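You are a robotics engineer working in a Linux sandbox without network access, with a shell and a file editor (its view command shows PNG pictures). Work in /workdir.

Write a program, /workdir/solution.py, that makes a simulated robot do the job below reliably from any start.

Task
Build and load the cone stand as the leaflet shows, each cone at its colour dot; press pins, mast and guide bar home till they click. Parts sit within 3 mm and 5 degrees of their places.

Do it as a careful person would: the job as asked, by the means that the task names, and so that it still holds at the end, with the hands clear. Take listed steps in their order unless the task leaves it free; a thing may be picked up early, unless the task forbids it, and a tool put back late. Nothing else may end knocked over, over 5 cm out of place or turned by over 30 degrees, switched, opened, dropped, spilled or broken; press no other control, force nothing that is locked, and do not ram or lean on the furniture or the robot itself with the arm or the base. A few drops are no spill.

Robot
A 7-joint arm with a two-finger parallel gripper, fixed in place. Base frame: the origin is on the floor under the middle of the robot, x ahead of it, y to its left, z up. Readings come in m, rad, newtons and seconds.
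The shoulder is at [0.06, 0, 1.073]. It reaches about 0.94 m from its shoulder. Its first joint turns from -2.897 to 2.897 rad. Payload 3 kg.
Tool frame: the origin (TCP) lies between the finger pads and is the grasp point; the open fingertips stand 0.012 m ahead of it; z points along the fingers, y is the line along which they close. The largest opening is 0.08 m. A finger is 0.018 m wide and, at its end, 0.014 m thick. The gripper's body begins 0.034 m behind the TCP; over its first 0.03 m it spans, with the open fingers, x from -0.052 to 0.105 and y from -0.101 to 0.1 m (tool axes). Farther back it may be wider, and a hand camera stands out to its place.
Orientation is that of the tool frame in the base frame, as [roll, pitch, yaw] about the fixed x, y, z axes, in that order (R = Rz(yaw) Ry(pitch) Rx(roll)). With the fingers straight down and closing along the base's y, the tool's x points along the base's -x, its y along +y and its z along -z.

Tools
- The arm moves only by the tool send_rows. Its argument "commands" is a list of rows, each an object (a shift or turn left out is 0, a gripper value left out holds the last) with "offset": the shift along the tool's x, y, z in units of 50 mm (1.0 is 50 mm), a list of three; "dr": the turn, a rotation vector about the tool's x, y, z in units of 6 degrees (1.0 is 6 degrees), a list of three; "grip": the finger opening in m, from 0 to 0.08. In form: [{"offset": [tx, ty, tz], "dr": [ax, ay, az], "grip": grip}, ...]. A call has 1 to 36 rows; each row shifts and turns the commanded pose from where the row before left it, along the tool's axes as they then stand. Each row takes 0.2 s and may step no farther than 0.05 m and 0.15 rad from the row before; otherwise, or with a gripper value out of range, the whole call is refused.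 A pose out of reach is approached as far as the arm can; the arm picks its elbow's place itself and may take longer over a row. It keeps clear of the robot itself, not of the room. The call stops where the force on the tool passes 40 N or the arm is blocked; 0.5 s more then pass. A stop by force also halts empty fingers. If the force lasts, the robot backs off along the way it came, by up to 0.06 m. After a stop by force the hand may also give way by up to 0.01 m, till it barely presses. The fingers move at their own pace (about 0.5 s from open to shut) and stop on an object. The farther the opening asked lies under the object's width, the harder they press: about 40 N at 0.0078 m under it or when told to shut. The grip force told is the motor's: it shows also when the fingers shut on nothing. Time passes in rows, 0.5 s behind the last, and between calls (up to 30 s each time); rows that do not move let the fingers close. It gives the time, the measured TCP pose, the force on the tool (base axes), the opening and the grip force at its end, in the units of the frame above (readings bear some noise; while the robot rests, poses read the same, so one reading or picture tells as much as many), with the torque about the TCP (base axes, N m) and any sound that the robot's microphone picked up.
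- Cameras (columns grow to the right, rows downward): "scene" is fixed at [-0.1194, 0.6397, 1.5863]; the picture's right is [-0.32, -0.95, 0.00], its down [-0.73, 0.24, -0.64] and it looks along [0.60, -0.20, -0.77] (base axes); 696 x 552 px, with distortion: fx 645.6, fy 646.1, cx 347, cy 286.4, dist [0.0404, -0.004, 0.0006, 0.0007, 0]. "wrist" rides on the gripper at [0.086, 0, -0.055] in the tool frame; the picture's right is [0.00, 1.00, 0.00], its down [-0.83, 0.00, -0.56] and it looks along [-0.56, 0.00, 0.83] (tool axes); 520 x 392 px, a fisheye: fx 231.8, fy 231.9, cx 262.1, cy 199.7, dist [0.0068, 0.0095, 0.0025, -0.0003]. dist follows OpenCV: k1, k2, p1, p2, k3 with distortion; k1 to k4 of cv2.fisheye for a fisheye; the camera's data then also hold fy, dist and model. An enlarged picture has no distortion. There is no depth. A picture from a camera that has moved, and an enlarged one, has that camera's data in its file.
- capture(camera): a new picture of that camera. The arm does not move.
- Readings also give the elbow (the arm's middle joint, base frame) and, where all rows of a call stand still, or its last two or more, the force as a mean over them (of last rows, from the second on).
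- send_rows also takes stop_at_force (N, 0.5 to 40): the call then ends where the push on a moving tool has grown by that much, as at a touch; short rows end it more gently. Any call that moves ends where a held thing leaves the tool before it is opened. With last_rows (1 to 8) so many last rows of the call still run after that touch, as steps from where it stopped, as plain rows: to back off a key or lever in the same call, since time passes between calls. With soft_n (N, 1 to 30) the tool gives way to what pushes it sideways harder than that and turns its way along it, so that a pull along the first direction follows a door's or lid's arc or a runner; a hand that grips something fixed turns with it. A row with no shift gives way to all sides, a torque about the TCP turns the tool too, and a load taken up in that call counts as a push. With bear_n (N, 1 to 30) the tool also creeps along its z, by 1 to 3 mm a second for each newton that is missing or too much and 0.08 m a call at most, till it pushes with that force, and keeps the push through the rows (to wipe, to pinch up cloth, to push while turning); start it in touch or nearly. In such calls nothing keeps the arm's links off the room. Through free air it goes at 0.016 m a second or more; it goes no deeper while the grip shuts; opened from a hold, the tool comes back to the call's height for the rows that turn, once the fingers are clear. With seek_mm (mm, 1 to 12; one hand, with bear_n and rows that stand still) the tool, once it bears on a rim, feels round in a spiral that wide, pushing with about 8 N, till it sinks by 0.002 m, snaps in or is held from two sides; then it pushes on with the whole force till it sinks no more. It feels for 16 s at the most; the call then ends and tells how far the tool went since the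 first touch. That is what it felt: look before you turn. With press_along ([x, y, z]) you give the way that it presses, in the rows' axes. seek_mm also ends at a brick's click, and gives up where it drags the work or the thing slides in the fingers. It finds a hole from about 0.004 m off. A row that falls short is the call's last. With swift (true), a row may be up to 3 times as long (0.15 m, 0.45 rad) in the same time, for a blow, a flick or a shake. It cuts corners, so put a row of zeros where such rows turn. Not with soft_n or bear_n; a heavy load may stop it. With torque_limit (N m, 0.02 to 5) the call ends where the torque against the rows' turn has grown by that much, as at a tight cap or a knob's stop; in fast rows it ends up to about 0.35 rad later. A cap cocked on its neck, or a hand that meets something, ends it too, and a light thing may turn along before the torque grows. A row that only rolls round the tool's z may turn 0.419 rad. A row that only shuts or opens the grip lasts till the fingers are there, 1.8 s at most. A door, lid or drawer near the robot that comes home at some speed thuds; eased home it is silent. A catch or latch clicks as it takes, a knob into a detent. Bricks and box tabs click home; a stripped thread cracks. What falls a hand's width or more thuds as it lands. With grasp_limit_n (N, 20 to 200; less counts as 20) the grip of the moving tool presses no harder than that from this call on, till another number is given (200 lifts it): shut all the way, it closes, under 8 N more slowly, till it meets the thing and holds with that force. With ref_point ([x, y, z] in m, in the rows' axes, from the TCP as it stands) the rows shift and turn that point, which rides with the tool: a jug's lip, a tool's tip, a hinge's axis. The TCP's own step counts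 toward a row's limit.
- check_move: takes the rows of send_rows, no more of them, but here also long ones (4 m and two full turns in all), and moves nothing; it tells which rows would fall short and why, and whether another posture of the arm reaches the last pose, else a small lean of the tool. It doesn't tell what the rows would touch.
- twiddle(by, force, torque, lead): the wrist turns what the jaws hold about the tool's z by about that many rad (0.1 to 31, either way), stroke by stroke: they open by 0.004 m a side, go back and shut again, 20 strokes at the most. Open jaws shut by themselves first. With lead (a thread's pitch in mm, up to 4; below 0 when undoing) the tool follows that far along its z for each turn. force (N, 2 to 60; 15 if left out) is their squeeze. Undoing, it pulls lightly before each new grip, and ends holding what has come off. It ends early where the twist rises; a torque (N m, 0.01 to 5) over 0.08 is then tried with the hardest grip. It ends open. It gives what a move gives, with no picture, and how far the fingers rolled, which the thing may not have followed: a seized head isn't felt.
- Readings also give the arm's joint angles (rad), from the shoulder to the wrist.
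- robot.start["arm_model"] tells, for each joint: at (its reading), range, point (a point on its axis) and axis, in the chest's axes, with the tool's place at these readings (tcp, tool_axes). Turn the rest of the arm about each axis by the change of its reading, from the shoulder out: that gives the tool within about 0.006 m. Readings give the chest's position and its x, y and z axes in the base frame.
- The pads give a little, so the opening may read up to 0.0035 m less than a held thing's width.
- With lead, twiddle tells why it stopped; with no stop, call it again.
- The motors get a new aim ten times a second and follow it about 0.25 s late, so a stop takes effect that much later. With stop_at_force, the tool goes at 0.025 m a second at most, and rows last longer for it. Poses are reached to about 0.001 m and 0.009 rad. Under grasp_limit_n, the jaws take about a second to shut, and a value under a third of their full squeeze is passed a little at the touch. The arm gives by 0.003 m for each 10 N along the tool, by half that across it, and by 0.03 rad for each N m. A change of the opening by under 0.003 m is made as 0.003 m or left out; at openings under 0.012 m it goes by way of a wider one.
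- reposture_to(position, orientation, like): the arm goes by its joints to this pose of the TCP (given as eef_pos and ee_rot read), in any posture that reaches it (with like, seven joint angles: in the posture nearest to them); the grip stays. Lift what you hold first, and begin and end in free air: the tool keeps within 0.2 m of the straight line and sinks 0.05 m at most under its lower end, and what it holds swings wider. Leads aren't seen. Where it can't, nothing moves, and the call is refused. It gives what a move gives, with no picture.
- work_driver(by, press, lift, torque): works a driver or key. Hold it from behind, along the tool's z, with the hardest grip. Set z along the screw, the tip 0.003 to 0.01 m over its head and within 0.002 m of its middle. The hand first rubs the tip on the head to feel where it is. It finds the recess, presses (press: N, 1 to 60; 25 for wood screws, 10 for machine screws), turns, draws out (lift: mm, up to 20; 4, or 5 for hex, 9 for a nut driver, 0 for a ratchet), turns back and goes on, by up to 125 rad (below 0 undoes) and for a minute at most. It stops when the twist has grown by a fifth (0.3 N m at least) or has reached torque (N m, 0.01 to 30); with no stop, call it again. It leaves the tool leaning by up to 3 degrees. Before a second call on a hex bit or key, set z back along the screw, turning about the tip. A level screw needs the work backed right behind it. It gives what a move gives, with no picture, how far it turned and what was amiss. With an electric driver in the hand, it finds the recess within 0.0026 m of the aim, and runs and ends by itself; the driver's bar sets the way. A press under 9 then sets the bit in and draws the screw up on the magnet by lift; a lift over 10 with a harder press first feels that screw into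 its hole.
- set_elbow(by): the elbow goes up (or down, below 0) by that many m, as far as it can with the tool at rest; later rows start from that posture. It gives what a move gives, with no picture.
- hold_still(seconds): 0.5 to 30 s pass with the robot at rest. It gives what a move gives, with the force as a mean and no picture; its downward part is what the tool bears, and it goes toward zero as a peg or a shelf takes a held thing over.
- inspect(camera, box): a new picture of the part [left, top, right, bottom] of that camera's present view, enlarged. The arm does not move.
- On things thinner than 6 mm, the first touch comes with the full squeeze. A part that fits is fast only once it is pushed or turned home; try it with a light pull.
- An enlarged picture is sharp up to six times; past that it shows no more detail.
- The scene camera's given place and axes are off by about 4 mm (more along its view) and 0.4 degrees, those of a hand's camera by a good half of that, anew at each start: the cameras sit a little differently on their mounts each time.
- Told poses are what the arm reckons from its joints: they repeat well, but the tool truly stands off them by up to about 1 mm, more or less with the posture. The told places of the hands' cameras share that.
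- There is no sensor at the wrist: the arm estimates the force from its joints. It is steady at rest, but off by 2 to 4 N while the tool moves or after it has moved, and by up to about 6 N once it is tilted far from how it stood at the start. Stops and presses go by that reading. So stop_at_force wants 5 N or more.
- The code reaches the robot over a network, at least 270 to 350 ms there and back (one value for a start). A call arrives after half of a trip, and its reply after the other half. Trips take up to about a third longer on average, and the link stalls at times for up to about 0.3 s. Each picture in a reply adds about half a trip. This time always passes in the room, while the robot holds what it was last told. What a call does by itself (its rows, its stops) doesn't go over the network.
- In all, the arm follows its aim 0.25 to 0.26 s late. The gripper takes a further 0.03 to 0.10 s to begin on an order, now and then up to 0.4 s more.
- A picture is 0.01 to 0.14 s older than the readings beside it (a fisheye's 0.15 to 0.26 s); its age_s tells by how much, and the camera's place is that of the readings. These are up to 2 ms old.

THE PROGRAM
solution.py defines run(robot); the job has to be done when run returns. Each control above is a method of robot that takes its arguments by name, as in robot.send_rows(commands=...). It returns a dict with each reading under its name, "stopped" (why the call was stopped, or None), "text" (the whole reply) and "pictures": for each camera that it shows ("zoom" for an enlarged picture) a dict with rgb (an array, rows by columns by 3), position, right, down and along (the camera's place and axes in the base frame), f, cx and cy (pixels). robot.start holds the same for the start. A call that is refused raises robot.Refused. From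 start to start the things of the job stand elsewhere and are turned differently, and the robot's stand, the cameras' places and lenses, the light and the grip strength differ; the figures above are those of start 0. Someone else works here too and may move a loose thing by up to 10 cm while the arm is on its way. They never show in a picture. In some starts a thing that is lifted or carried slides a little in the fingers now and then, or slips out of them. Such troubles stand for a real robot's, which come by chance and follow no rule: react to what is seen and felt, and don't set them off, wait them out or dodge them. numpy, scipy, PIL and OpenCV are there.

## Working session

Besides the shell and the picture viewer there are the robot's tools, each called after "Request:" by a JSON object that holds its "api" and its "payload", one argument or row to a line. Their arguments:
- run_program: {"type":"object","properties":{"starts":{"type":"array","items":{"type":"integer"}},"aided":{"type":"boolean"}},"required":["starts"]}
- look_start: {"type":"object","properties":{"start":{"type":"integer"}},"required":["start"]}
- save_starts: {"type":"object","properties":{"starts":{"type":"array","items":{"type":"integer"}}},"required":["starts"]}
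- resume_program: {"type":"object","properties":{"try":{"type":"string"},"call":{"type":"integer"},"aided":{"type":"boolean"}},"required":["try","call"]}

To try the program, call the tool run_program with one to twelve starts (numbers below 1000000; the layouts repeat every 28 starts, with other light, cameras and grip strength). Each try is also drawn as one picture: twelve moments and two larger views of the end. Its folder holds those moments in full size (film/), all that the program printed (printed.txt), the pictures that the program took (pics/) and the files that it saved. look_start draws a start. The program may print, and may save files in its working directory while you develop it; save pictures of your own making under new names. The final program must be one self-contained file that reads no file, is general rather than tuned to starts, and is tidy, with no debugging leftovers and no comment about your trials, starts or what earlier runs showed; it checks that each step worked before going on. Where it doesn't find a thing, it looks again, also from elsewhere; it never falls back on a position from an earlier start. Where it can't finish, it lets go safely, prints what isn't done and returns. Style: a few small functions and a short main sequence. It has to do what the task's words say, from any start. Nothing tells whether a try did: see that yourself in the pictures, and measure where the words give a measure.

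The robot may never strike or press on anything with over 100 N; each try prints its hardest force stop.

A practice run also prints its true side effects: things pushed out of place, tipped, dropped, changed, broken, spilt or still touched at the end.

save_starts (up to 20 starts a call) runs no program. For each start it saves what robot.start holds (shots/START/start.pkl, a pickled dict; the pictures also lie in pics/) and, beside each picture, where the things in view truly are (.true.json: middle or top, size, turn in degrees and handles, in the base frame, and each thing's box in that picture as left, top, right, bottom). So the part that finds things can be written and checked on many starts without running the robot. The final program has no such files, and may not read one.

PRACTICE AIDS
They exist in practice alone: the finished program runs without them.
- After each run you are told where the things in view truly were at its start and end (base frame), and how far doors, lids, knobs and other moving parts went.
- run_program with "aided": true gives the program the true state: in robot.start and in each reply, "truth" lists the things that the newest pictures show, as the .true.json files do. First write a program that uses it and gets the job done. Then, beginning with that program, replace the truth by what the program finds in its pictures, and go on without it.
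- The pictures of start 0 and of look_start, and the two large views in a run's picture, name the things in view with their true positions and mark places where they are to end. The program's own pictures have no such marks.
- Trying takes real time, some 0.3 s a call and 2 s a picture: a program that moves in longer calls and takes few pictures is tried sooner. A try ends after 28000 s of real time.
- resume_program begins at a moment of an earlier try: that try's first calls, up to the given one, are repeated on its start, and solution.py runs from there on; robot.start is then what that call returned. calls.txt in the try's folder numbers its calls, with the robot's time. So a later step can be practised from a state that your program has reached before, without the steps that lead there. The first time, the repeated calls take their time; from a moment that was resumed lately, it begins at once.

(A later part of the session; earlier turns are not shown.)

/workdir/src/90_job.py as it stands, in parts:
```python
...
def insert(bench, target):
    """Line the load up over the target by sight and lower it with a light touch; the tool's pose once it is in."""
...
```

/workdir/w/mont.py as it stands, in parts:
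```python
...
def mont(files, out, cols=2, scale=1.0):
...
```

```bash
cd /workdir; cat src/85_bench.py; cat w/dbg.py; cat w/dev.py; cat w/mkres.py; cat build.sh
```

```text
# ---------------------------------------------------------------- keeping track of the table

# Places over the base from which the whole board is seen: x and y in mm, and the hand's yaw and tilt in degrees.
STATIONS = [(-150, 20, 15, 0), (-280, -90, 65, 0), (-90, -100, 90, 10), (100, -110, 90, 20), (290, -90, 115, 0),
            (150, 20, 200, 0)]
PERCH = Pose((0, -0.13, 0.3), facing(90 * DEG))
COUNTS = {PIN: 4, PAD: 4, HOLDER: 4, **dict.fromkeys(CONES, 1), MAST: 1, BAR: 1}
HOMES = {PIN: RACK, PAD: PEGS, MAST: [STAND]}


class Bench:
    """Knows where the base, the loose and the fitted parts and the furniture are, and steers the arm among them."""

    def __init__(self, robot):
        self.arm, self.loose, self.furniture = Arm(robot), [], np.zeros((0, 3))
        self.base = self.stations = self.posts = self.first_sight = None
        self.leaflet, self.fitted = [], {}  # all jobs in order, each a kind of part and its post, and the parts fitted
        self.load = self.origin = None  # what the fingers hold, in the tool's frame, and the pose where they took it
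        self.suspects = []  # where the part in work may be if something goes wrong
        self.bumps = []  # points where the fingers have met something unforeseen

    @property
    def jobs(self):
        return [job for job in self.leaflet if job not in self.fitted]

    @property
    def parts(self):
        return [*self.loose, *self.fitted.values()]

    def relief(self, planned=(), without=()):
        parts = [*planned, *(part for part in self.parts if part not in without)]
        points = [self.base(FIXTURES), self.furniture, *self.bumps, *(part.skin for part in parts)]
        return Relief(self.base, np.concatenate(points))

    def target(self, kind, post):
        """A part as it is to end on a post: one of the holes or the socket.  A cone does not lean with its pin."""
        post = self.posts[post]
        return Part(kind, Pose(post.p, self.base.R if kind in CONES else post.R) @ Pose(Z * kind.seat))

    def missing(self, kind):
        return COUNTS[kind] - sum(part.kind is kind for part in self.parts)

    def possible(self, part):
        """Whether a part can be there: neither beyond the table's edge nor in the leaflet or the basket."""
        buried = Relief(self.base, self.furniture).lift(part.skin, 0)
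        return self.base.inv(part.middle)[1] > TABLE_EDGE and buried < 12 * MM

    def travel(self, goal, **options):
        """Loads are carried low; the empty hand stays over the height of any loose part.  Felt can seem lost and not be."""
        arm = self.arm
        body, floor = (np.r_[hand(arm.opening), self.load.skin], TABLE) if self.load else (hand(0.08), 0.1)
        if arm.askew and not self.load and arm.go(*route(arm.joints, self.relief(), arm.pose, self.base @ PERCH, body, floor)):
            arm.straighten()
        for _ in range(4):
            if arm.go(*route(arm.joints, self.relief(), arm.pose, goal, body, floor), **options):
                return
            if not (self.load and "left the tool" in str(arm.reading["stopped"]) and arm.holds(self.load.kind)):
                break
        raise Trouble("the arm was stopped on its way")

    def side_looks(self, part, pose):
        """Close pictures of a part from beside a tool pose.  They add what one line of sight does not tell."""
        sides = [pose @ Pose(Y * side) for side in (-0.07, 0.07)]
        station = best_pose(self.arm.joints, self.relief([part]), sides, hand(0.08) + 15 * MM * Z, 0.1).pose
        if station is None:
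            return []
        self.travel(station)
        return self.arm.looks(part)

    def tour(self):
        for station in self.stations:
            self.travel(station, grip=0.08)
            yield

    def measure(self, guess):
        """Measure the base and the camera's mount from several sides; the wide pictures, or None if it is not there."""
        self.base, sightings, views = guess, [], []
        self.stations = [guess @ Pose(np.array([x, y, 250]) * MM, facing(yaw * DEG, tilt * DEG))
                         for x, y, yaw, tilt in STATIONS]
        for _ in self.tour():
            views.append(self.arm.look())
            close = self.arm.look(guess(grid((-0.14, 0.14), (-0.05, 0.02), [0])))
            sightings += [(close, found[1]) for found in [find_marks(close, guess.p[2])] if found]
        if len(sightings) < 3:
            return None
        self.base, self.arm.mount, error = measure_base(guess, sightings)
        note("base", self.base.p * 1e3, len(sightings), error * 1e3)
        for view in views:
            view.pose = view.told.nudged(self.arm.mount)
        return views if error < 1.5 * MM else None

    def take_stock(self):
        """Find the base, the furniture and the parts, and list the jobs."""
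        views = next(filter(None, map(self.measure, base_guesses(self.arm))), None)
        if not views:
            raise Trouble("the base is not to be found")
        keep("survey", views, self.base)
        volume, ground = Volume(self.base, views), self.relief()
        self.furniture, self.first_sight = volume.furniture(), volume.tints
        self.posts = [self.base @ Pose(place) for place in (*HOLES, SOCKET)]
        self.leaflet = [(kind, post) for kinds in ([PIN] * 4, [PAD] * 4, [HOLDER] * 4, volume.cones_by_dots())
                        for post, kind in enumerate(kinds)] + [(MAST, 4), (BAR, 4)]
        for kind, count in COUNTS.items():
            homes = [Part(kind, self.base @ Pose(home)) for home in HOMES.get(kind, [])]
            guesses = volume.guesses(kind, count + 1) if kind.colour else []
            self.loose += list(filter(self.possible, find(homes, guesses, views, ground)))[:count]
        note("stock", *map(tell, self.loose))
        if any(map(self.missing, COUNTS)):
            self.search()

    def strike_off(self, views):
        """Forget the parts that are in doubt or that wide pictures no longer show where they were, and return them."""
        def quality(part):
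            return refit(part, views, (1.5, 1), (1, 1), 0.4 * MM)[1]

        gone = [part for part in self.loose if part not in self.suspects and not convincing(part, quality(part))]
        self.loose = [part for part in self.loose if part not in self.suspects + gone]
        topmost = {post: (kind, post) for kind, post in self.fitted}.values()
        pulled = [job for job in topmost if job[0].sunk and quality(self.fitted[job]) < 0.09]
        return self.suspects + gone + [self.fitted.pop(job) for job in pulled]

    def search(self):
        """Look over the table again, and then closely at each place where a missing part may be."""
        views = [self.arm.look() for _ in self.tour()]
        keep("survey", views, self.base, self.loose, list(self.fitted.values()), self.suspects)
        guesses = self.strike_off(views)
        for view, part in itertools.product(views, self.parts):
            view.hide(part.skin)
        volume = Volume(self.base, views, self.first_sight)
        for kind in filter(self.missing, COUNTS):
            count = self.missing(kind) + 2
            more = volume.rods(kind, self.relief()) if kind.thin else volume.guesses(kind, count, (0, BOARD, TABLE))
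            guesses += itertools.islice(filter(self.possible, more), count if kind.thin else None)
        close = zip(*[[self.arm.look(guess.skin) for guess in guesses] for _ in self.tour()])
        close = list(close)
        keep("close", guesses, close)
        found = [(*recognise(guess, views, guess.kind.sure), views) for guess, views in zip(guesses, close)]
        found = [(self.trust(part, quality, volume), end_for_end(part, views)) for part, quality, views in found]
        note("found", *[f"\n      {tell(guess)} -> {tell(part)} {quality:.2f}" for guess, (quality, part) in zip(guesses, found)])
        for trust, part in sorted(found, key=lambda one: -one[0]):
            if part.kind is MAST:  # its ends look alike, but when it topples its foot stays near where it was
                was = next(guess for guess in guesses if guess.kind is MAST).pose.p
                part = min(part, part.flipped, key=lambda end: np.linalg.norm(end.pose.p - was))
            known = any(coincide(part, other) for other in self.parts)
            if trust > 0.3 * part.kind.clear and self.missing(part.kind) and self.possible(part) and not known:
                self.loose.append(levelled(part, self.base))

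    def trust(self, part, quality, volume):
        """Any straight edge can pass for a thin part: the bar has to fit well, a fallen rod to be new and rest on something."""
        if part.kind is BAR:
            return quality - 0.22
        if not part.kind.thin or abs(part.pose.axis[2]) > 0.995:
            return quality
        buried = Relief(self.base, self.base(FIXTURES)).lift(part.middle[None], 0) > 2 * MM
        resting = not buried and self.relief().lift(part.core, 0) > -part.kind.width - MM
        return 1.2 * quality * volume.newness(part) * resting




import pickle, traceback
np.set_printoptions(precision=1,suppress=True,linewidth=200)
_N=[0]; _B=[None]; _DROP=[None]; _RNG=[None]; _LEFT=[0]
_INJECT={}; _MOST=0
def note(*a):
    with open('notes.txt','a') as f: print(f'[{_N[0]}]',*[round(x,4) if isinstance(x,float) else x for x in a],file=f)
def tell(p):
    b=_B[0].base
    return p.kind.name[:4].strip()+'(%.0f,%.0f,%.0f|%.0f^%.0f)'%(*b.inv(p.middle)*1e3,angle(p.pose.axis,Z)/DEG,np.arctan2(*(b.R.T@p.pose.R@p.kind.long_way)[1::-1])/DEG)
def _cold(x):
    if isinstance(x,View): return ('view',dict(x.__dict__,told=(x.told.p,x.told.R),pose=(x.pose.p,x.pose.R),blurs={},rgb=cv2.imencode('.png',x.rgb)[1],hidden=np.packbits(x.hidden),shape=x.hidden.shape))
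    if isinstance(x,Pose): return ('pose',(x.p,x.R))
    if isinstance(x,Part): return ('part',(x.kind.name,x.pose.p,x.pose.R))
    if isinstance(x,(list,tuple)): return ('list',[_cold(y) for y in x])
    return ('raw',x)
def keep(tag,*a):
    with open('log.pkl','ab') as f: pickle.dump((tag,_N[0],_cold(a)),f)
_init=Bench.__init__
def _new(s,r): _init(s,r); _B[0]=s
Bench.__init__=_new
_pick=pick
def pick(bench,part,grasp):
    _DROP[0]=None
    if not _pick(bench,part,grasp): return False
    if _LEFT[0]>0 and _RNG[0].random()<_INJECT.get(part.kind.name.split()[-1],0): _DROP[0]=int(_RNG[0].integers(2,12)); _LEFT[0]-=1
    return True
class _Spy:
    def __init__(s,r): s.r=r; s.start=r.start; s.Refused=r.Refused
    def __getattr__(s,name):
        def call(**k):
            drop=name=='send_rows' and _DROP[0] is not None
            if drop:
                rows=[dict(r) for r in k['commands']]; i=min(_DROP[0],len(rows)-1); _DROP[0]=None
                rows[i]['grip']=min(_B[0].arm.opening+0.014,0.08); k=dict(commands=rows[:i+2]); note('  INJECT',i,'of',len(rows))
            r=getattr(s.r,name)(**k); _N[0]+=1
            if drop: r=dict(r,stopped='injected',gripper_force=0.0)
            if r.get('stopped') and 'as was asked' not in r['stopped']: note('  STOPPED',r['stopped'][:200])
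            if r.get('heard'): note('  HEARD',r['heard'])
            for key in r:
                if 'reach' in key: note('  REACH',key,r[key])
            if 'joint angles' in r: keep('q',name,list(r['joint angles']),list(r['eef_pos']),list(r['ee_rot']),r['gripper_width'],r['gripper_force'],r['time_s'])
            if r.get('truth'): keep('truth',str(r['truth']))
            return r
        return call
_advance=advance
def advance(b):
    keep('state',b.loose,list(b.fitted.values()),[(k.name,i) for k,i in b.jobs],b.posts,b.arm.mount,b.base,b.stations,b.arm.offset,b.arm.pose,b.arm.clicked,b.suspects)
    return _advance(b)
_stock=Bench.take_stock
def _take(b):
    _stock(b); keep('start',{k:v for k,v in b.arm.robot.start.items() if k!='truth'},b.furniture)
Bench.take_stock=_take
_SEED=[0]
_run=run
def run(robot):
    _RNG[0]=np.random.default_rng(int(robot.start['pictures']['wrist']['rgb'].sum())+_SEED[0]); _LEFT[0]=_MOST
    try: _run(_Spy(robot))
    except Exception: print(traceback.format_exc()[-900:])
import glob,pickle,sys,json,time
sys.path.insert(0,'/workdir/w')
from mont import mont
for _f in sorted(glob.glob('/workdir/src/[0-9]*.py')): exec(compile(open(_f).read(),_f,'exec'))
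np.set_printoptions(precision=4,suppress=True,linewidth=170)
def draw(view,items,scale=1):
    im=cv2.resize(view.rgb[...,::-1],None,fx=scale,fy=scale,interpolation=cv2.INTER_CUBIC).copy()
    for it in items:
        edges,pose=it[:2]; col=it[2] if len(it)>2 else (0,255,0)
        at,n=outline(edges,pose,view)
        for u in (view.pixels(at)+0.5)*scale-0.5: cv2.circle(im,tuple(np.round(u*16).astype(int).tolist()),10,col,-1,cv2.LINE_AA,4)
    return im
def thaw(d):
    v=View.__new__(View); v.__dict__.update(d); v.told=Pose(*d['told']); v.pose=v.told; v.blurs={}; return v
def survey(n,run='009'):
    D=pickle.load(open(f'runs/{run}_start{n}/log.pkl','rb'))
    V={t:thaw(d) for t,d,w in D['log']}; guess=Pose(*D['base'])
    S=[(v,m[1]) for t,v in V.items() if t.startswith('base') for m in [find_marks(v,0.77)] if m]
    base,mount,err=measure_base(guess,S)
    for v in V.values():
        v.pose=v.told.nudged(mount)
        if v.model=='fisheye':
            r,c=np.indices(v.hidden.shape); v.hidden[np.hypot(c-v.centre[0],r-v.centre[1])>1.08*v.f[0]]=1
        for b in [PALM,*fingers(0.08)]: v.hide((v.told@LENS.inv)(b))
    return V,base,mount,err,S
def truth(n):
    T=json.load(open(f'shots/{n%28}/pics/000_scene.true.json'))['things']+json.load(open(f'shots/{n%28}/pics/000_wrist.true.json'))['things']
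    return list({tuple(t['centre']):t for t in T}.values())
KINDS={k.name:k for k in COUNTS}
def note(*a): print(*a)
def keep(*a): pass
BASE=[None]
def tell(p): return p.kind.name[:4].strip()+'(%.0f,%.0f,%.0f|%.0f^%.0f)'%(*BASE[0].inv(p.middle)*1e3,angle(p.pose.axis,Z)/DEG,np.arctan2(*(BASE[0].R.T@p.pose.R@p.kind.long_way)[1::-1])/DEG)
def _warm(x):
    t,d=x
    if t=='view':
        v=View.__new__(View); v.__dict__.update(d); v.told=Pose(*d['told']); v.pose=Pose(*d['pose']); v.rgb=cv2.imdecode(d['rgb'],1); v.hidden=np.unpackbits(d['hidden'])[:d['shape'][0]*d['shape'][1]].reshape(d['shape']); v.blurs={}; return v
    if t=='pose': return Pose(*d)
    if t=='part': return Part(KINDS[d[0]],Pose(*d[1:]))
    if t=='list': return [_warm(y) for y in d]
    return d
def log(run,tags=None):
    f=open(glob.glob(f'runs/{run}/log.pkl')[0],'rb')
    while True:
        try: t,n,a=pickle.load(f)
        except EOFError: return
        if tags is None or t in tags: yield (t,n,*_warm(a))
def realign(old,view):
    """an old picture as if taken from the place of a new one (for logs whose stations differ)"""
    rows, cols = np.indices(view.hidden.shape)
    flat=(np.stack([cols,rows],-1)-view.centre)/view.f
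    t=np.linalg.norm(flat,axis=-1,keepdims=True)
    ray=np.concatenate([np.sinc(t/np.pi)*flat,np.cos(t)],-1)@view.pose.R.T
    pts=view.pose.p+ray*np.clip((0.76-view.pose.p[2])/np.minimum(ray[...,2:],-0.2),0,1)
    return lambda im: sample(im,np.stack([cols,rows],-1)+old.pixels(pts)-view.pixels(pts))
def true_at(run,n,base):
    T={}
    for t,m,s in log(run,['truth']):
        if n-13<=m<=n:
            for th in eval(s): T[th['name'],tuple(np.round(np.array(th['centre'])/0.004))]=th
    return [(th['name'],base.inv(th['centre'])*1e3,th.get('tilt')) for th in T.values()]
def fitted_at(run,n): return [b for t,m,v,a,b in log(run,['check']) if m<=n]
# mkres.py RUN [CALL 'python'] : list the states, or build a resume program
import sys,pickle,base64,zlib,subprocess
f=open(f'runs/{sys.argv[1]}/log.pkl','rb'); L={}; S=[]
while True:
    try: t,n,a=pickle.load(f)
    except EOFError: break
    if t in('start','survey'): L.setdefault(t,a)
    if t=='state':
        S.append((n,len(a[1][2][1]),a[1][2][1][0][1][0][1][:4]))
        if len(sys.argv)>2 and n==int(sys.argv[2]): L[t]=a
if len(sys.argv)<3: print(*{n:f'{n}:{k}{c}' for n,c,k in S}.values()); sys.exit()
assert 'state' in L
open('w/_r.py','w').write(f"_CALL={sys.argv[2]}\n_BLOB={base64.b64encode(zlib.compress(pickle.dumps(L)))!r}\n"+(sys.argv[3] if len(sys.argv)>3 else '')+'\n')
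subprocess.run(['./build.sh','w/dbg.py','w/res.py','w/_r.py'])
#!/bin/sh
cd /workdir; cat src/[0-9]*.py "$@" > solution.py
```

View /workdir/runs/051_start199/film.png

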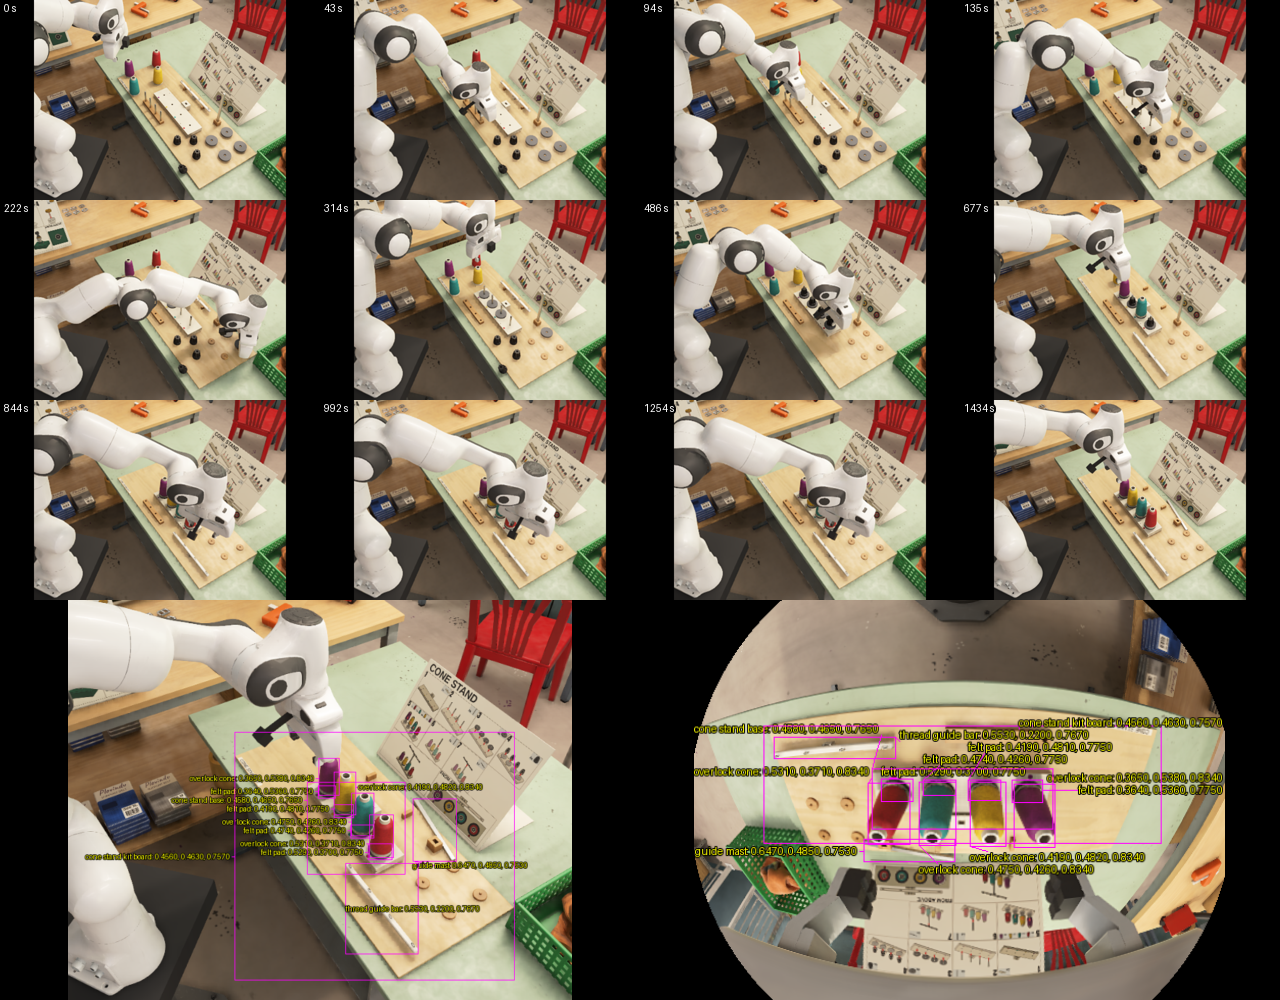

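```bash
cd /workdir; head -5 runs/051_start199/calls.txt | cut -c1-250; awk '$0 ~ /./' runs/051_start199/calls.txt | sed -n '370,470p' | cut -c1-170; ls runs/051_start199/pics | wc -l;  ls runs/051_start199/pics | tail -5
```

```text
1 3.6 s send_rows
2 3.9 s capture
3 4.3 s inspect
4 8.0 s send_rows
5 8.3 s capture
370 685.7 s inspect
371 700.2 s send_rows
372 700.6 s inspect
373 702.0 s send_rows
374 705.4 s send_rows
375 707.2 s send_rows
376 711.5 s send_rows
377 711.9 s inspect
378 713.5 s send_rows
379 714.7 s send_rows
380 718.5 s send_rows
381 720.2 s send_rows
382 722.1 s send_rows
383 724.1 s send_rows
384 724.4 s inspect
385 728.7 s send_rows
386 729.0 s inspect
387 730.5 s send_rows
388 733.9 s send_rows
389 736.1 s send_rows
390 741.9 s send_rows
391 742.3 s inspect
392 743.9 s send_rows
393 745.1 s send_rows
394 749.0 s send_rows
395 751.2 s send_rows
396 752.8 s send_rows
397 754.6 s send_rows
398 754.9 s inspect
399 759.4 s send_rows
400 759.7 s inspect
401 760.2 s inspect
402 761.8 s send_rows
403 764.6 s send_rows
404 766.5 s send_rows
405 773.6 s send_rows
406 773.9 s inspect
407 774.4 s inspect
408 776.3 s send_rows
409 777.5 s send_rows
410 778.8 s send_rows
411 780.0 s send_rows
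412 781.6 s send_rows
413 799.0 s send_rows
414 801.1 s send_rows
415 801.4 s inspect
416 801.8 s inspect
417 803.8 s send_rows
418 805.2 s send_rows
419 807.3 s send_rows
420 807.6 s inspect
421 808.0 s inspect
422 810.0 s send_rows
423 811.4 s send_rows
424 818.3 s send_rows
425 820.1 s send_rows
426 821.7 s send_rows
427 823.5 s send_rows
428 825.5 s send_rows
429 829.5 s send_rows
430 829.8 s capture
431 833.4 s send_rows
432 833.7 s capture
433 837.0 s send_rows
434 837.2 s capture
435 840.5 s send_rows
436 840.8 s capture
437 844.2 s send_rows
438 844.5 s capture
439 848.4 s send_rows
440 850.5 s reposture_to
441 855.6 s send_rows
442 855.9 s capture
443 866.2 s send_rows
444 866.5 s inspect
445 867.0 s inspect
446 867.4 s inspect
447 867.9 s inspect
448 868.4 s inspect
449 872.0 s send_rows
450 872.3 s inspect
451 872.8 s inspect
452 873.3 s inspect
453 873.8 s inspect
454 874.3 s inspect
455 877.5 s send_rows
456 877.8 s inspect
457 878.3 s inspect
458 878.8 s inspect
459 879.3 s inspect
460 879.8 s inspect
461 883.0 s send_rows
462 883.3 s inspect
463 883.8 s inspect
464 884.2 s inspect
465 884.7 s inspect
466 885.2 s inspect
467 888.6 s send_rows
468 888.9 s inspect
469 889.4 s inspect
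470 889.9 s inspect
664
781_zoom.png
783_zoom.json
783_zoom.png
784_wrist.json
784_wrist.png
```

```bash
cd /workdir; cat w/mont.py; ls runs/051_start199/pics/*.png | sed 's/.*\///' | tr '\n' ' ' | cut -c1-4000; cat runs/051_start199/pics/781_zoom.json; ls runs/051_start199 runs/051_start199/film
```

```text
import sys, cv2, numpy as np
def mont(files, out, cols=2, scale=1.0):
    ims=[cv2.imread(f) if isinstance(f,str) else f for f in files]
    if scale!=1: ims=[cv2.resize(i,None,fx=scale,fy=scale,interpolation=cv2.INTER_AREA if scale<1 else cv2.INTER_CUBIC) for i in ims]
    h=max(i.shape[0] for i in ims); w=max(i.shape[1] for i in ims)
    rows=(len(ims)+cols-1)//cols
    M=np.zeros((rows*h,cols*w,3),np.uint8)
    for k,i in enumerate(ims):
        M[k//cols*h:k//cols*h+i.shape[0],k%cols*w:k%cols*w+i.shape[1]]=i
    cv2.imwrite(out,M)
if __name__=='__main__':
    mont(sys.argv[4:],sys.argv[1],int(sys.argv[2]),float(sys.argv[3]))
000_scene.png 000_wrist.png 002_wrist.png 003_zoom.png 006_wrist.png 007_zoom.png 009_wrist.png 010_zoom.png 013_wrist.png 014_zoom.png 016_wrist.png 017_zoom.png 020_wrist.png 021_zoom.png 025_zoom.png 031_zoom.png 047_zoom.png 050_zoom.png 056_zoom.png 067_zoom.png 070_zoom.png 076_zoom.png 091_zoom.png 093_zoom.png 099_zoom.png 111_zoom.png 114_zoom.png 121_zoom.png 131_zoom.png 133_zoom.png 140_zoom.png 148_zoom.png 150_zoom.png 156_zoom.png 163_zoom.png 165_zoom.png 184_wrist.png 186_wrist.png 188_wrist.png 191_wrist.png 195_wrist.png 197_wrist.png 200_zoom.png 201_zoom.png 202_zoom.png 204_zoom.png 205_zoom.png 206_zoom.png 208_zoom.png 209_zoom.png 210_zoom.png 212_zoom.png 213_zoom.png 214_zoom.png 217_zoom.png 218_zoom.png 219_zoom.png 223_zoom.png 224_zoom.png 225_zoom.png 228_zoom.png 233_zoom.png 243_zoom.png 245_zoom.png 251_zoom.png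 257_zoom.png 259_zoom.png 265_zoom.png 271_zoom.png 274_zoom.png 279_zoom.png 287_zoom.png 289_zoom.png 294_zoom.png 304_zoom.png 306_zoom.png 307_zoom.png 309_zoom.png 310_zoom.png 318_zoom.png 319_zoom.png 326_zoom.png 329_zoom.png 334_zoom.png 343_zoom.png 346_zoom.png 351_zoom.png 357_zoom.png 359_zoom.png 366_wrist.png 368_wrist.png 370_wrist.png 372_wrist.png 374_wrist.png 379_wrist.png 381_zoom.png 382_zoom.png 383_zoom.png 384_zoom.png 385_zoom.png 387_zoom.png 388_zoom.png 389_zoom.png 390_zoom.png 391_zoom.png 393_zoom.png 394_zoom.png 395_zoom.png 396_zoom.png 397_zoom.png 399_zoom.png 400_zoom.png 401_zoom.png 402_zoom.png 403_zoom.png 405_zoom.png 406_zoom.png 407_zoom.png 408_zoom.png 409_zoom.png 414_zoom.png 415_zoom.png 416_zoom.png 417_zoom.png 418_zoom.png 420_zoom.png 425_zoom.png 433_zoom.png 435_zoom.png 440_zoom.png 448_zoom.png 450_zoom.png 451_zoom.png 456_zoom.png 457_zoom.png 466_zoom.png 467_zoom.png 471_zoom.png 472_zoom.png 481_wrist.png 483_wrist.png 485_wrist.png 487_wrist.png 490_wrist.png 494_wrist.png 496_zoom.png 497_zoom.png 498_zoom.png 499_zoom.png 500_zoom.png 502_zoom.png 503_zoom.png 504_zoom.png 505_zoom.png 506_zoom.png 508_zoom.png 509_zoom.png 510_zoom.png 511_zoom.png 512_zoom.png 514_zoom.png 515_zoom.png 516_zoom.png 517_zoom.png 518_zoom.png 520_zoom.png 522_zoom.png 523_zoom.png 524_zoom.png 525_zoom.png 529_zoom.png 530_zoom.png 531_zoom.png 532_zoom.png 533_zoom.png 535_wrist.png 538_wrist.png 540_wrist.png 542_wrist.png 544_wrist.png 548_wrist.png 550_zoom.png 551_zoom.png 552_zoom.png 553_zoom.png 555_zoom.png 556_zoom.png 557_zoom.png 558_zoom.png 560_zoom.png 561_zoom.png 562_zoom.png 563_zoom.png 565_zoom.png 566_zoom.png 567_zoom.png 568_zoom.png 571_zoom.png 572_zoom.png 573_zoom.png 574_zoom.png 578_zoom.png 579_zoom.png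 580_zoom.png 581_zoom.png 583_wrist.png 585_wrist.png 587_wrist.png 589_wrist.png 591_wrist.png 596_wrist.png 598_zoom.png 599_zoom.png 600_zoom.png 601_zoom.png 603_zoom.png 604_zoom.png 605_zoom.png 606_zoom.png 608_zoom.png 609_zoom.png 610_zoom.png 611_zoom.png 613_zoom.png 614_zoom.png 615_zoom.png 616_zoom.png 618_zoom.png 619_zoom.png 620_zoom.png 621_zoom.png 625_zoom.png 626_zoom.png 627_zoom.png 628_zoom.png 631_wrist.png 633_wrist.png 635_wrist.png 637_wrist.png 639_wrist.png 643_wrist.png 645_zoom.png 646_zoom.png 647_zoom.png 648_zoom.png 650_zoom.png 651_zoom.png 652_zoom.png 653_zoom.png 655_zoom.png 656_zoom.png 657_zoom.png 658_zoom.png 660_zoom.png 661_zoom.png 662_zoom.png 663_zoom.png 665_zoom.png 667_zoom.png 668_zoom.png 669_zoom.png 673_zoom.png 674_zoom.png 675_zoom.png 676_zoom.png 678_zoom.png 685_wrist.png 687_wrist.png 689_wrist.png 691_wrist.png 696_wrist.png 698_wrist.png 700_zoom.png 701_zoom.png 702_zoom.png 703_zoom.png 704_zoom.png 706_zoom.png 707_zoom.png 708_zoom.png 709_zoom.png 710_zoom.png 712_zoom.png 713_zoom.png 714_zoom.png 715_zoom.png 716_zoom.png 718_zoom.png 719_zoom.png 720_zoom.png 721_zoom.png 722_zoom.png 724_zoom.png 725_zoom.png 726_zoom.png 727_zoom.png 728_zoom.png 732_zoom.png 733_zoom.png 734_zoom.png 735_zoom.png 736_wrist.png 739_wrist.png 741_wrist
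{"position": [0.6484, 0.3161, 1.0687], "right": [-0.4233, -0.9059, -0.0019], "down": [-0.7484, 0.3485, 0.5643], "along": [-0.5105, 0.2403, -0.8256], "f": 569.9, "cx": 564.7, "cy": 561.6, "age_s": 0.168}runs/051_start199:
calls.txt
film
film.png
pics
printed.txt
solution.py

runs/051_start199/film:
00_0s.png
01_43s.png
02_94s.png
03_135s.png
04_222s.png
05_314s.png
06_486s.png
07_677s.png
08_844s.png
09_992s.png
10_1254s.png
11_1434s.png
```

```bash
cd /workdir; P=runs/051_start199/pics; cat > w/m2.py <<'E'
import sys,cv2,glob,numpy as np
sys.path.insert(0,'w')
from mont import mont
run=sys.argv[1]; size=int(sys.argv[2]); cols=int(sys.argv[3]); ims=[]
for n in sys.argv[4:]:
    f=glob.glob(f'runs/{run}/pics/{int(n):03d}_*.png')
    if not f: continue
    i=cv2.imread(f[0]); s=size/max(i.shape[:2]); i=cv2.resize(i,None,fx=s,fy=s,interpolation=cv2.INTER_AREA)
    cv2.putText(i,n,(3,16),0,0.6,(0,0,255),2); ims.append(i)
mont(ims,'w/a.png',cols)
E
python3 w/m2.py 051_start199 400 4 450 451 456 457 466 467 471 472 481 483 485 487
```

```text
(no output)
```

View /workdir/w/a.png

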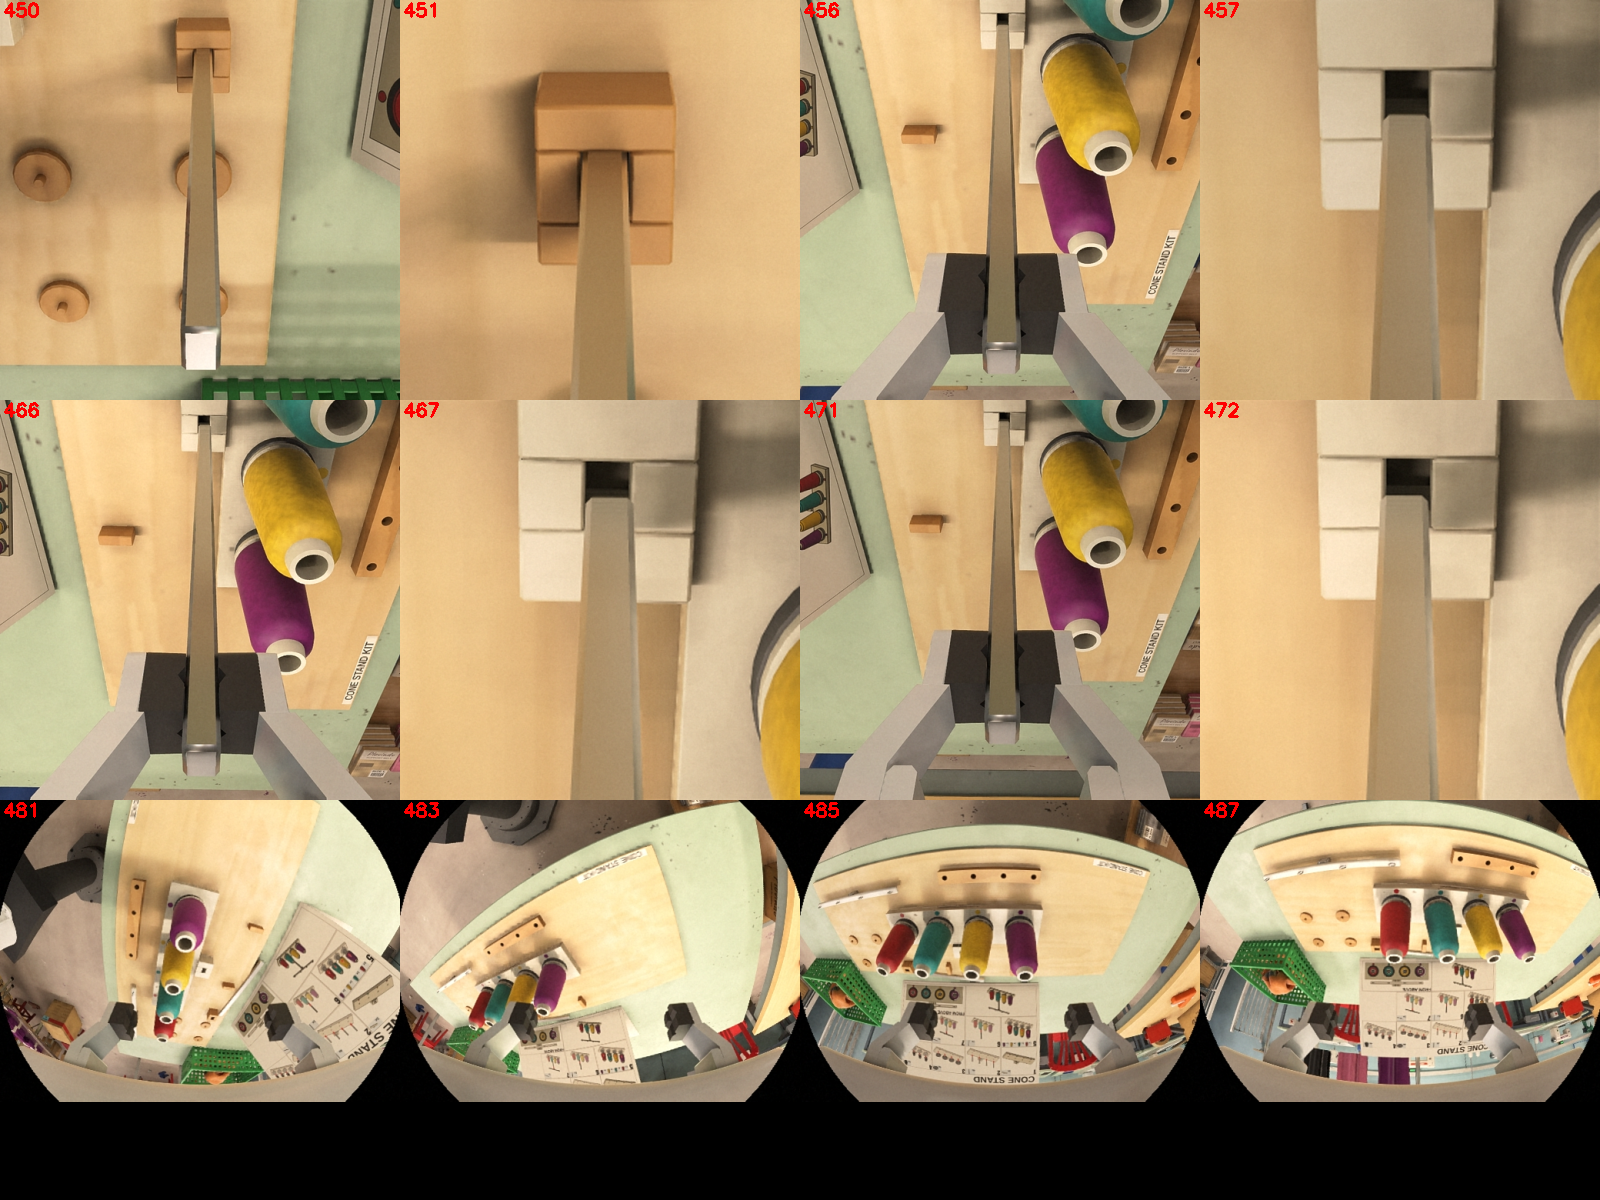

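```bash
cd /workdir; cp solution.py old/solution_051.py; ./build.sh w/dbg.py
```

```text
(no output)
```

Request:
{"api": "run_program", "payload": {
  "starts": [197,199],
  "aided": true
}}

```text
start 197: the program ran to its end; ended at 657 s after 350 calls; force stops 0; side effects: none; picture: runs/052_start197/film.png
truly, at the start (base frame, m): felt pad middle [0.739, 0.414, 0.76], turned -45.0 degrees; cone holder middle [0.453, 0.374, 0.769], turned -165.0 degrees; overlock cone middle [0.215, 0.735, 0.804], turned -110.0 degrees; felt pad middle [0.804, 0.349, 0.76], turned -45.0 degrees; cone holder middle [0.511, 0.332, 0.769], turned -148.0 degrees; overlock cone middle [0.366, 0.73, 0.804], turned 131.0 degrees; felt pad middle [0.675, 0.35, 0.76], turned -45.0 degrees; cone holder middle [0.632, 0.277, 0.769], turned 80.0 degrees; overlock cone middle [0.318, 0.663, 0.804], turned -136.0 degrees; felt pad middle [0.74, 0.285, 0.76], turned -45.0 degrees; cone holder middle [0.654, 0.155, 0.769], turned 75.0 degrees; overlock cone middle [0.344, 0.854, 0.804], turned -123.0 degrees; spool pin middle [0.315, 0.513, 0.791], turned -45.0 degrees; spool pin middle [0.35, 0.477, 0.791], turned -45.0 degrees; spool pin middle [0.385, 0.442, 0.791], turned -45.0 degrees; spool pin middle [0.421, 0.407, 0.791], turned -45.0 degrees
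truly, at the end (base frame, m): felt pad middle [0.51, 0.461, 0.775], turned -1.0 degrees; overlock cone middle [0.398, 0.571, 0.834], turned -128.0 degrees; felt pad middle [0.565, 0.406, 0.775], turned 2.0 degrees; overlock cone middle [0.454, 0.517, 0.834], turned 151.0 degrees; felt pad middle [0.454, 0.516, 0.775], turned -4.0 degrees; overlock cone middle [0.509, 0.461, 0.834], turned -169.0 degrees; felt pad middle [0.399, 0.572, 0.775], turned 16.0 degrees; overlock cone middle [0.565, 0.406, 0.834], turned -53.0 degrees; guide mast middle [0.523, 0.53, 0.86], turned -45.0 degrees; thread guide bar middle [0.523, 0.53, 0.967], turned -45.0 degrees; cone stand base middle [0.493, 0.501, 0.765], turned -45.0 degrees; cone stand kit board middle [0.491, 0.499, 0.757], turned -45.0 degrees
The stand is built and loaded.

start 199: the program ran to its end; ended at 887 s after 458 calls; force stops 0; side effects: none; picture: runs/052_start199/film.png
truly, at the start (base frame, m): felt pad middle [0.704, 0.378, 0.76], turned -45.0 degrees; cone holder middle [0.486, 0.276, 0.769], turned 11.0 degrees; overlock cone middle [0.129, 0.667, 0.804], turned 50.0 degrees; felt pad middle [0.769, 0.313, 0.76], turned -45.0 degrees; cone holder middle [0.584, 0.222, 0.769], turned -120.0 degrees; overlock cone middle [0.302, 0.646, 0.804], turned -48.0 degrees; felt pad middle [0.64, 0.315, 0.76], turned -45.0 degrees; cone holder middle [0.559, 0.295, 0.769], turned 137.0 degrees; overlock cone middle [0.2, 0.535, 0.804], turned 152.0 degrees; felt pad middle [0.705, 0.25, 0.76], turned -45.0 degrees; cone holder middle [0.535, 0.139, 0.765], turned -56.0 degrees; overlock cone middle [0.258, 0.786, 0.804], turned 133.0 degrees; spool pin middle [0.279, 0.477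, 0.791], turned -45.0 degrees; spool pin middle [0.315, 0.442, 0.791], turned -45.0 degrees; spool pin middle [0.35, 0.407, 0.791], turned -45.0 degrees; spool pin middle [0.385, 0.371, 0.791], turned -45.0 degrees
truly, at the end (base frame, m): felt pad middle [0.529, 0.371, 0.775], turned -55.0 degrees; overlock cone middle [0.365, 0.537, 0.834], turned 24.0 degrees; felt pad middle [0.474, 0.426, 0.775], turned 27.0 degrees; overlock cone middle [0.419, 0.481, 0.834], turned -32.0 degrees; felt pad middle [0.419, 0.481, 0.775], turned 3.0 degrees; overlock cone middle [0.475, 0.427, 0.834], turned 129.0 degrees; felt pad middle [0.364, 0.536, 0.775], turned 18.0 degrees; overlock cone middle [0.53, 0.37, 0.834], turned 53.0 degrees; guide mast middle [0.487, 0.494, 0.86], turned 135.0 degrees; thread guide bar middle [0.487, 0.494, 0.967], turned -45.0 degrees; cone stand base middle [0.458, 0.465, 0.765], turned -45.0 degrees; cone stand kit board middle [0.456, 0.463, 0.757], turned -45.0 degrees
The stand is built and loaded.
```

```bash
cd /workdir; grep -n -A14 "PICK mast" runs/052_start199/notes.txt | cut -c1-200; grep -n -A14 "PICK guid" runs/052_start197/notes.txt | cut -c1-200; for n in 450 451 456 457 466 467 471 472; do cat runs/051_start199/pics/${n}_zoom.json; echo; done
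```

```text
148:[407] PICK mast(166,129,83|0^170) cost 0.61 rise 0 0 0
149-[410] pick q 0.62 [-1.4  0.2  0.1] 0.2165
150-[413] grip 0.008 45.3 [ 0.6  0.1 -0.5]
151-[416] hand q 0.58 0.58 [ 0.4 -0.1  0.3] [-0.4  0.   0.3] [-0.  -0.2  0.1] 0.008 45.0
152-[420] down 1.3 of 0.0 [-1.6 -1. ] [-0.6, 0.0, 2.0] False -180 0
153-[421] press [ 0.4  0.5 -0.1] [-0.5, -0.2, 7.1] False
154-[422] press [-0.2  0.4 -0.2] [-3.0, -0.2, 11.6] False
155-[423]   HEARD snap
156-[423] press [ 1.1 -0.1 -1.4] [-0.5, -1.8, 15.5] True
157-[431] check q 0.74 [-0.3  0.   0.2] [ 0.1 -0.1 57.3]
158-[431] PICK guid(242,-90,-1|0^0) cost 0.18 rise 0 0 0
159-[434] doubt q 0.52
160-[438] pick q 0.46 [ 0.3  0.3 -0.5] 0.5738
161-[441] grip 0.0153 45.3 [-0.1  0.2  0.1]
162-[444] hand q 0.49 0.49 [ 0.6 -0.1 -0.5] [ 0.6 -0.1 -0.5] [ 0.1 -0.1 -0.3] 0.0153 44.5
98:[220] PICK guid(-18,157,-1|0^5) cost 2.37 rise 0 5 10
99-[223] doubt q 0.47
100-[227] pick q 0.45 [-1.3 -0.8 -0.2] 1.0299
101-[230] grip 0.0152 41.0 [0.3 1.  2.1]
102-[233] hand q 0.51 0.51 [ 0.2  0.1 -0.7] [ 0.1 -0.  -0.7] [ 0.3 -0.3  0.1] 0.0152 41.2
103-[240] check q 0.38 [ 0.6 -0.2 -0.4] [-0.1 -0.8 57.3]
104-[240] PICK purp(-363,-14,33|0^140) cost 0.00 rise 0 123 0
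105-[242] pick q 0.66 [-0.1 -0.1 -0.1] 0.3761
106-[245] grip 0.0449 41.6 [ 0.2  0.  -0.7]
107-[247] hand q 0.61 0.61 [-0.5 -0.1  0.5] [0.1 0.2 0.5] [-0.2  0.4 -0. ] 0.0449 41.4
108-[249] down -0.3 of 0.0 [-0.5 -1. ] [-1.2, 1.1, 3.5] False 105 1
109-[253] check q 0.67 [-0.6 -1.1 -0.3] [-0.2  0.5 57.3]
110-[253] PICK teal(-239,8,33|0^-155) cost 0.00 rise 0 123 0
111-[255] pick q 0.64 [-0.2 -0.1  0.3] 0.3439
112-[258] grip 0.0437 41.0 [0.3 0.2 0.1]
--
139:[326] PICK guid(241,-91,-1|0^-0) cost 0.59 rise 0 0 0
140-[329] doubt q 0.47
141-[333] pick q 0.42 [ 0.2 -0.1 -0.2] 0.4389
142-[336] grip 0.0152 41.1 [-0.2  0.1  0.9]
143-[339] hand q 0.46 0.46 [ 0.6 -0.  -0.1] [ 0.6  0.  -0.1] [-0.1 -0.2 -0.1] 0.0152 40.9
144-[341] down 1.0 of 0.0 [0.1 0.3] [0.3, 0.1, 0.9] False -180 0
145-[342] press [ 0.2  0.2 -0.1] [-0.1, -0.2, 5.3] False
146-[343] press [ 0.2 -0.  -0.2] [0.1, 0.1, 9.7] False
147-[344]   HEARD snap
148-[344] press [ 0.3 -0.1 -1.2] [-1.2, -2.9, 13.9] True
149-[349] check q 0.37 [ 0.   0.5 -0.3] [-0.4 -0.2 57.3]
{"position": [0.5955, 0.4888, 1.0461], "right": [0.71, 0.7042, -0.0016], "down": [0.5826, -0.5862, 0.5629], "along": [0.3955, -0.4007, -0.8265], "f": 760.4, "cx": 263.5, "cy": 306.4, "age_s": 0.183}
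{"position": [0.5955, 0.4887, 1.0462], "right": [0.7101, 0.7041, -0.0016], "down": [0.5826, -0.5862, 0.5629], "along": [0.3955, -0.4007, -0.8265], "f": 1939.9, "cx": 265.1, "cy": 817.5, "age_s": 0.172}
{"position": [0.5487, 0.4345, 1.0549], "right": [-0.7078, -0.7064, 0.001], "down": [-0.5836, 0.5855, 0.5627], "along": [-0.3981, 0.3976, -0.8267], "f": 498.2, "cx": 263.8, "cy": 178.6, "age_s": 0.169}
{"position": [0.5487, 0.4345, 1.0549], "right": [-0.7079, -0.7063, 0.0011], "down": [-0.5835, 0.5856, 0.5627], "along": [-0.3981, 0.3976, -0.8267], "f": 1939.9, "cx": 269.9, "cy": 719.3, "age_s": 0.175}
{"position": [0.5504, 0.4345, 1.0501], "right": [-0.6944, -0.7195, -0.0039], "down": [-0.5965, 0.5726, 0.5625], "along": [-0.4024, 0.3929, -0.8269], "f": 500.6, "cx": 263.8, "cy": 177.0, "age_s": 0.167}
{"position": [0.5504, 0.4345, 1.0501], "right": [-0.6944, -0.7195, -0.0038], "down": [-0.5964, 0.5726, 0.5625], "along": [-0.4025, 0.3929, -0.8269], "f": 1939.9, "cx": 265.1, "cy": 688.0, "age_s": 0.183}
{"position": [0.5498, 0.433, 1.0476], "right": [-0.705, -0.7092, -0.0056], "down": [-0.587, 0.5789, 0.566], "along": [-0.3982, 0.4022, -0.8244], "f": 459.4, "cx": 264.7, "cy": 160.2, "age_s": 0.171}
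{"position": [0.5498, 0.433, 1.0476], "right": [-0.705, -0.7092, -0.0056], "down": [-0.587, 0.5789, 0.566], "along": [-0.3982, 0.4022, -0.8244], "f": 1939.9, "cx": 265.1, "cy": 684.3, "age_s": 0.186}
```

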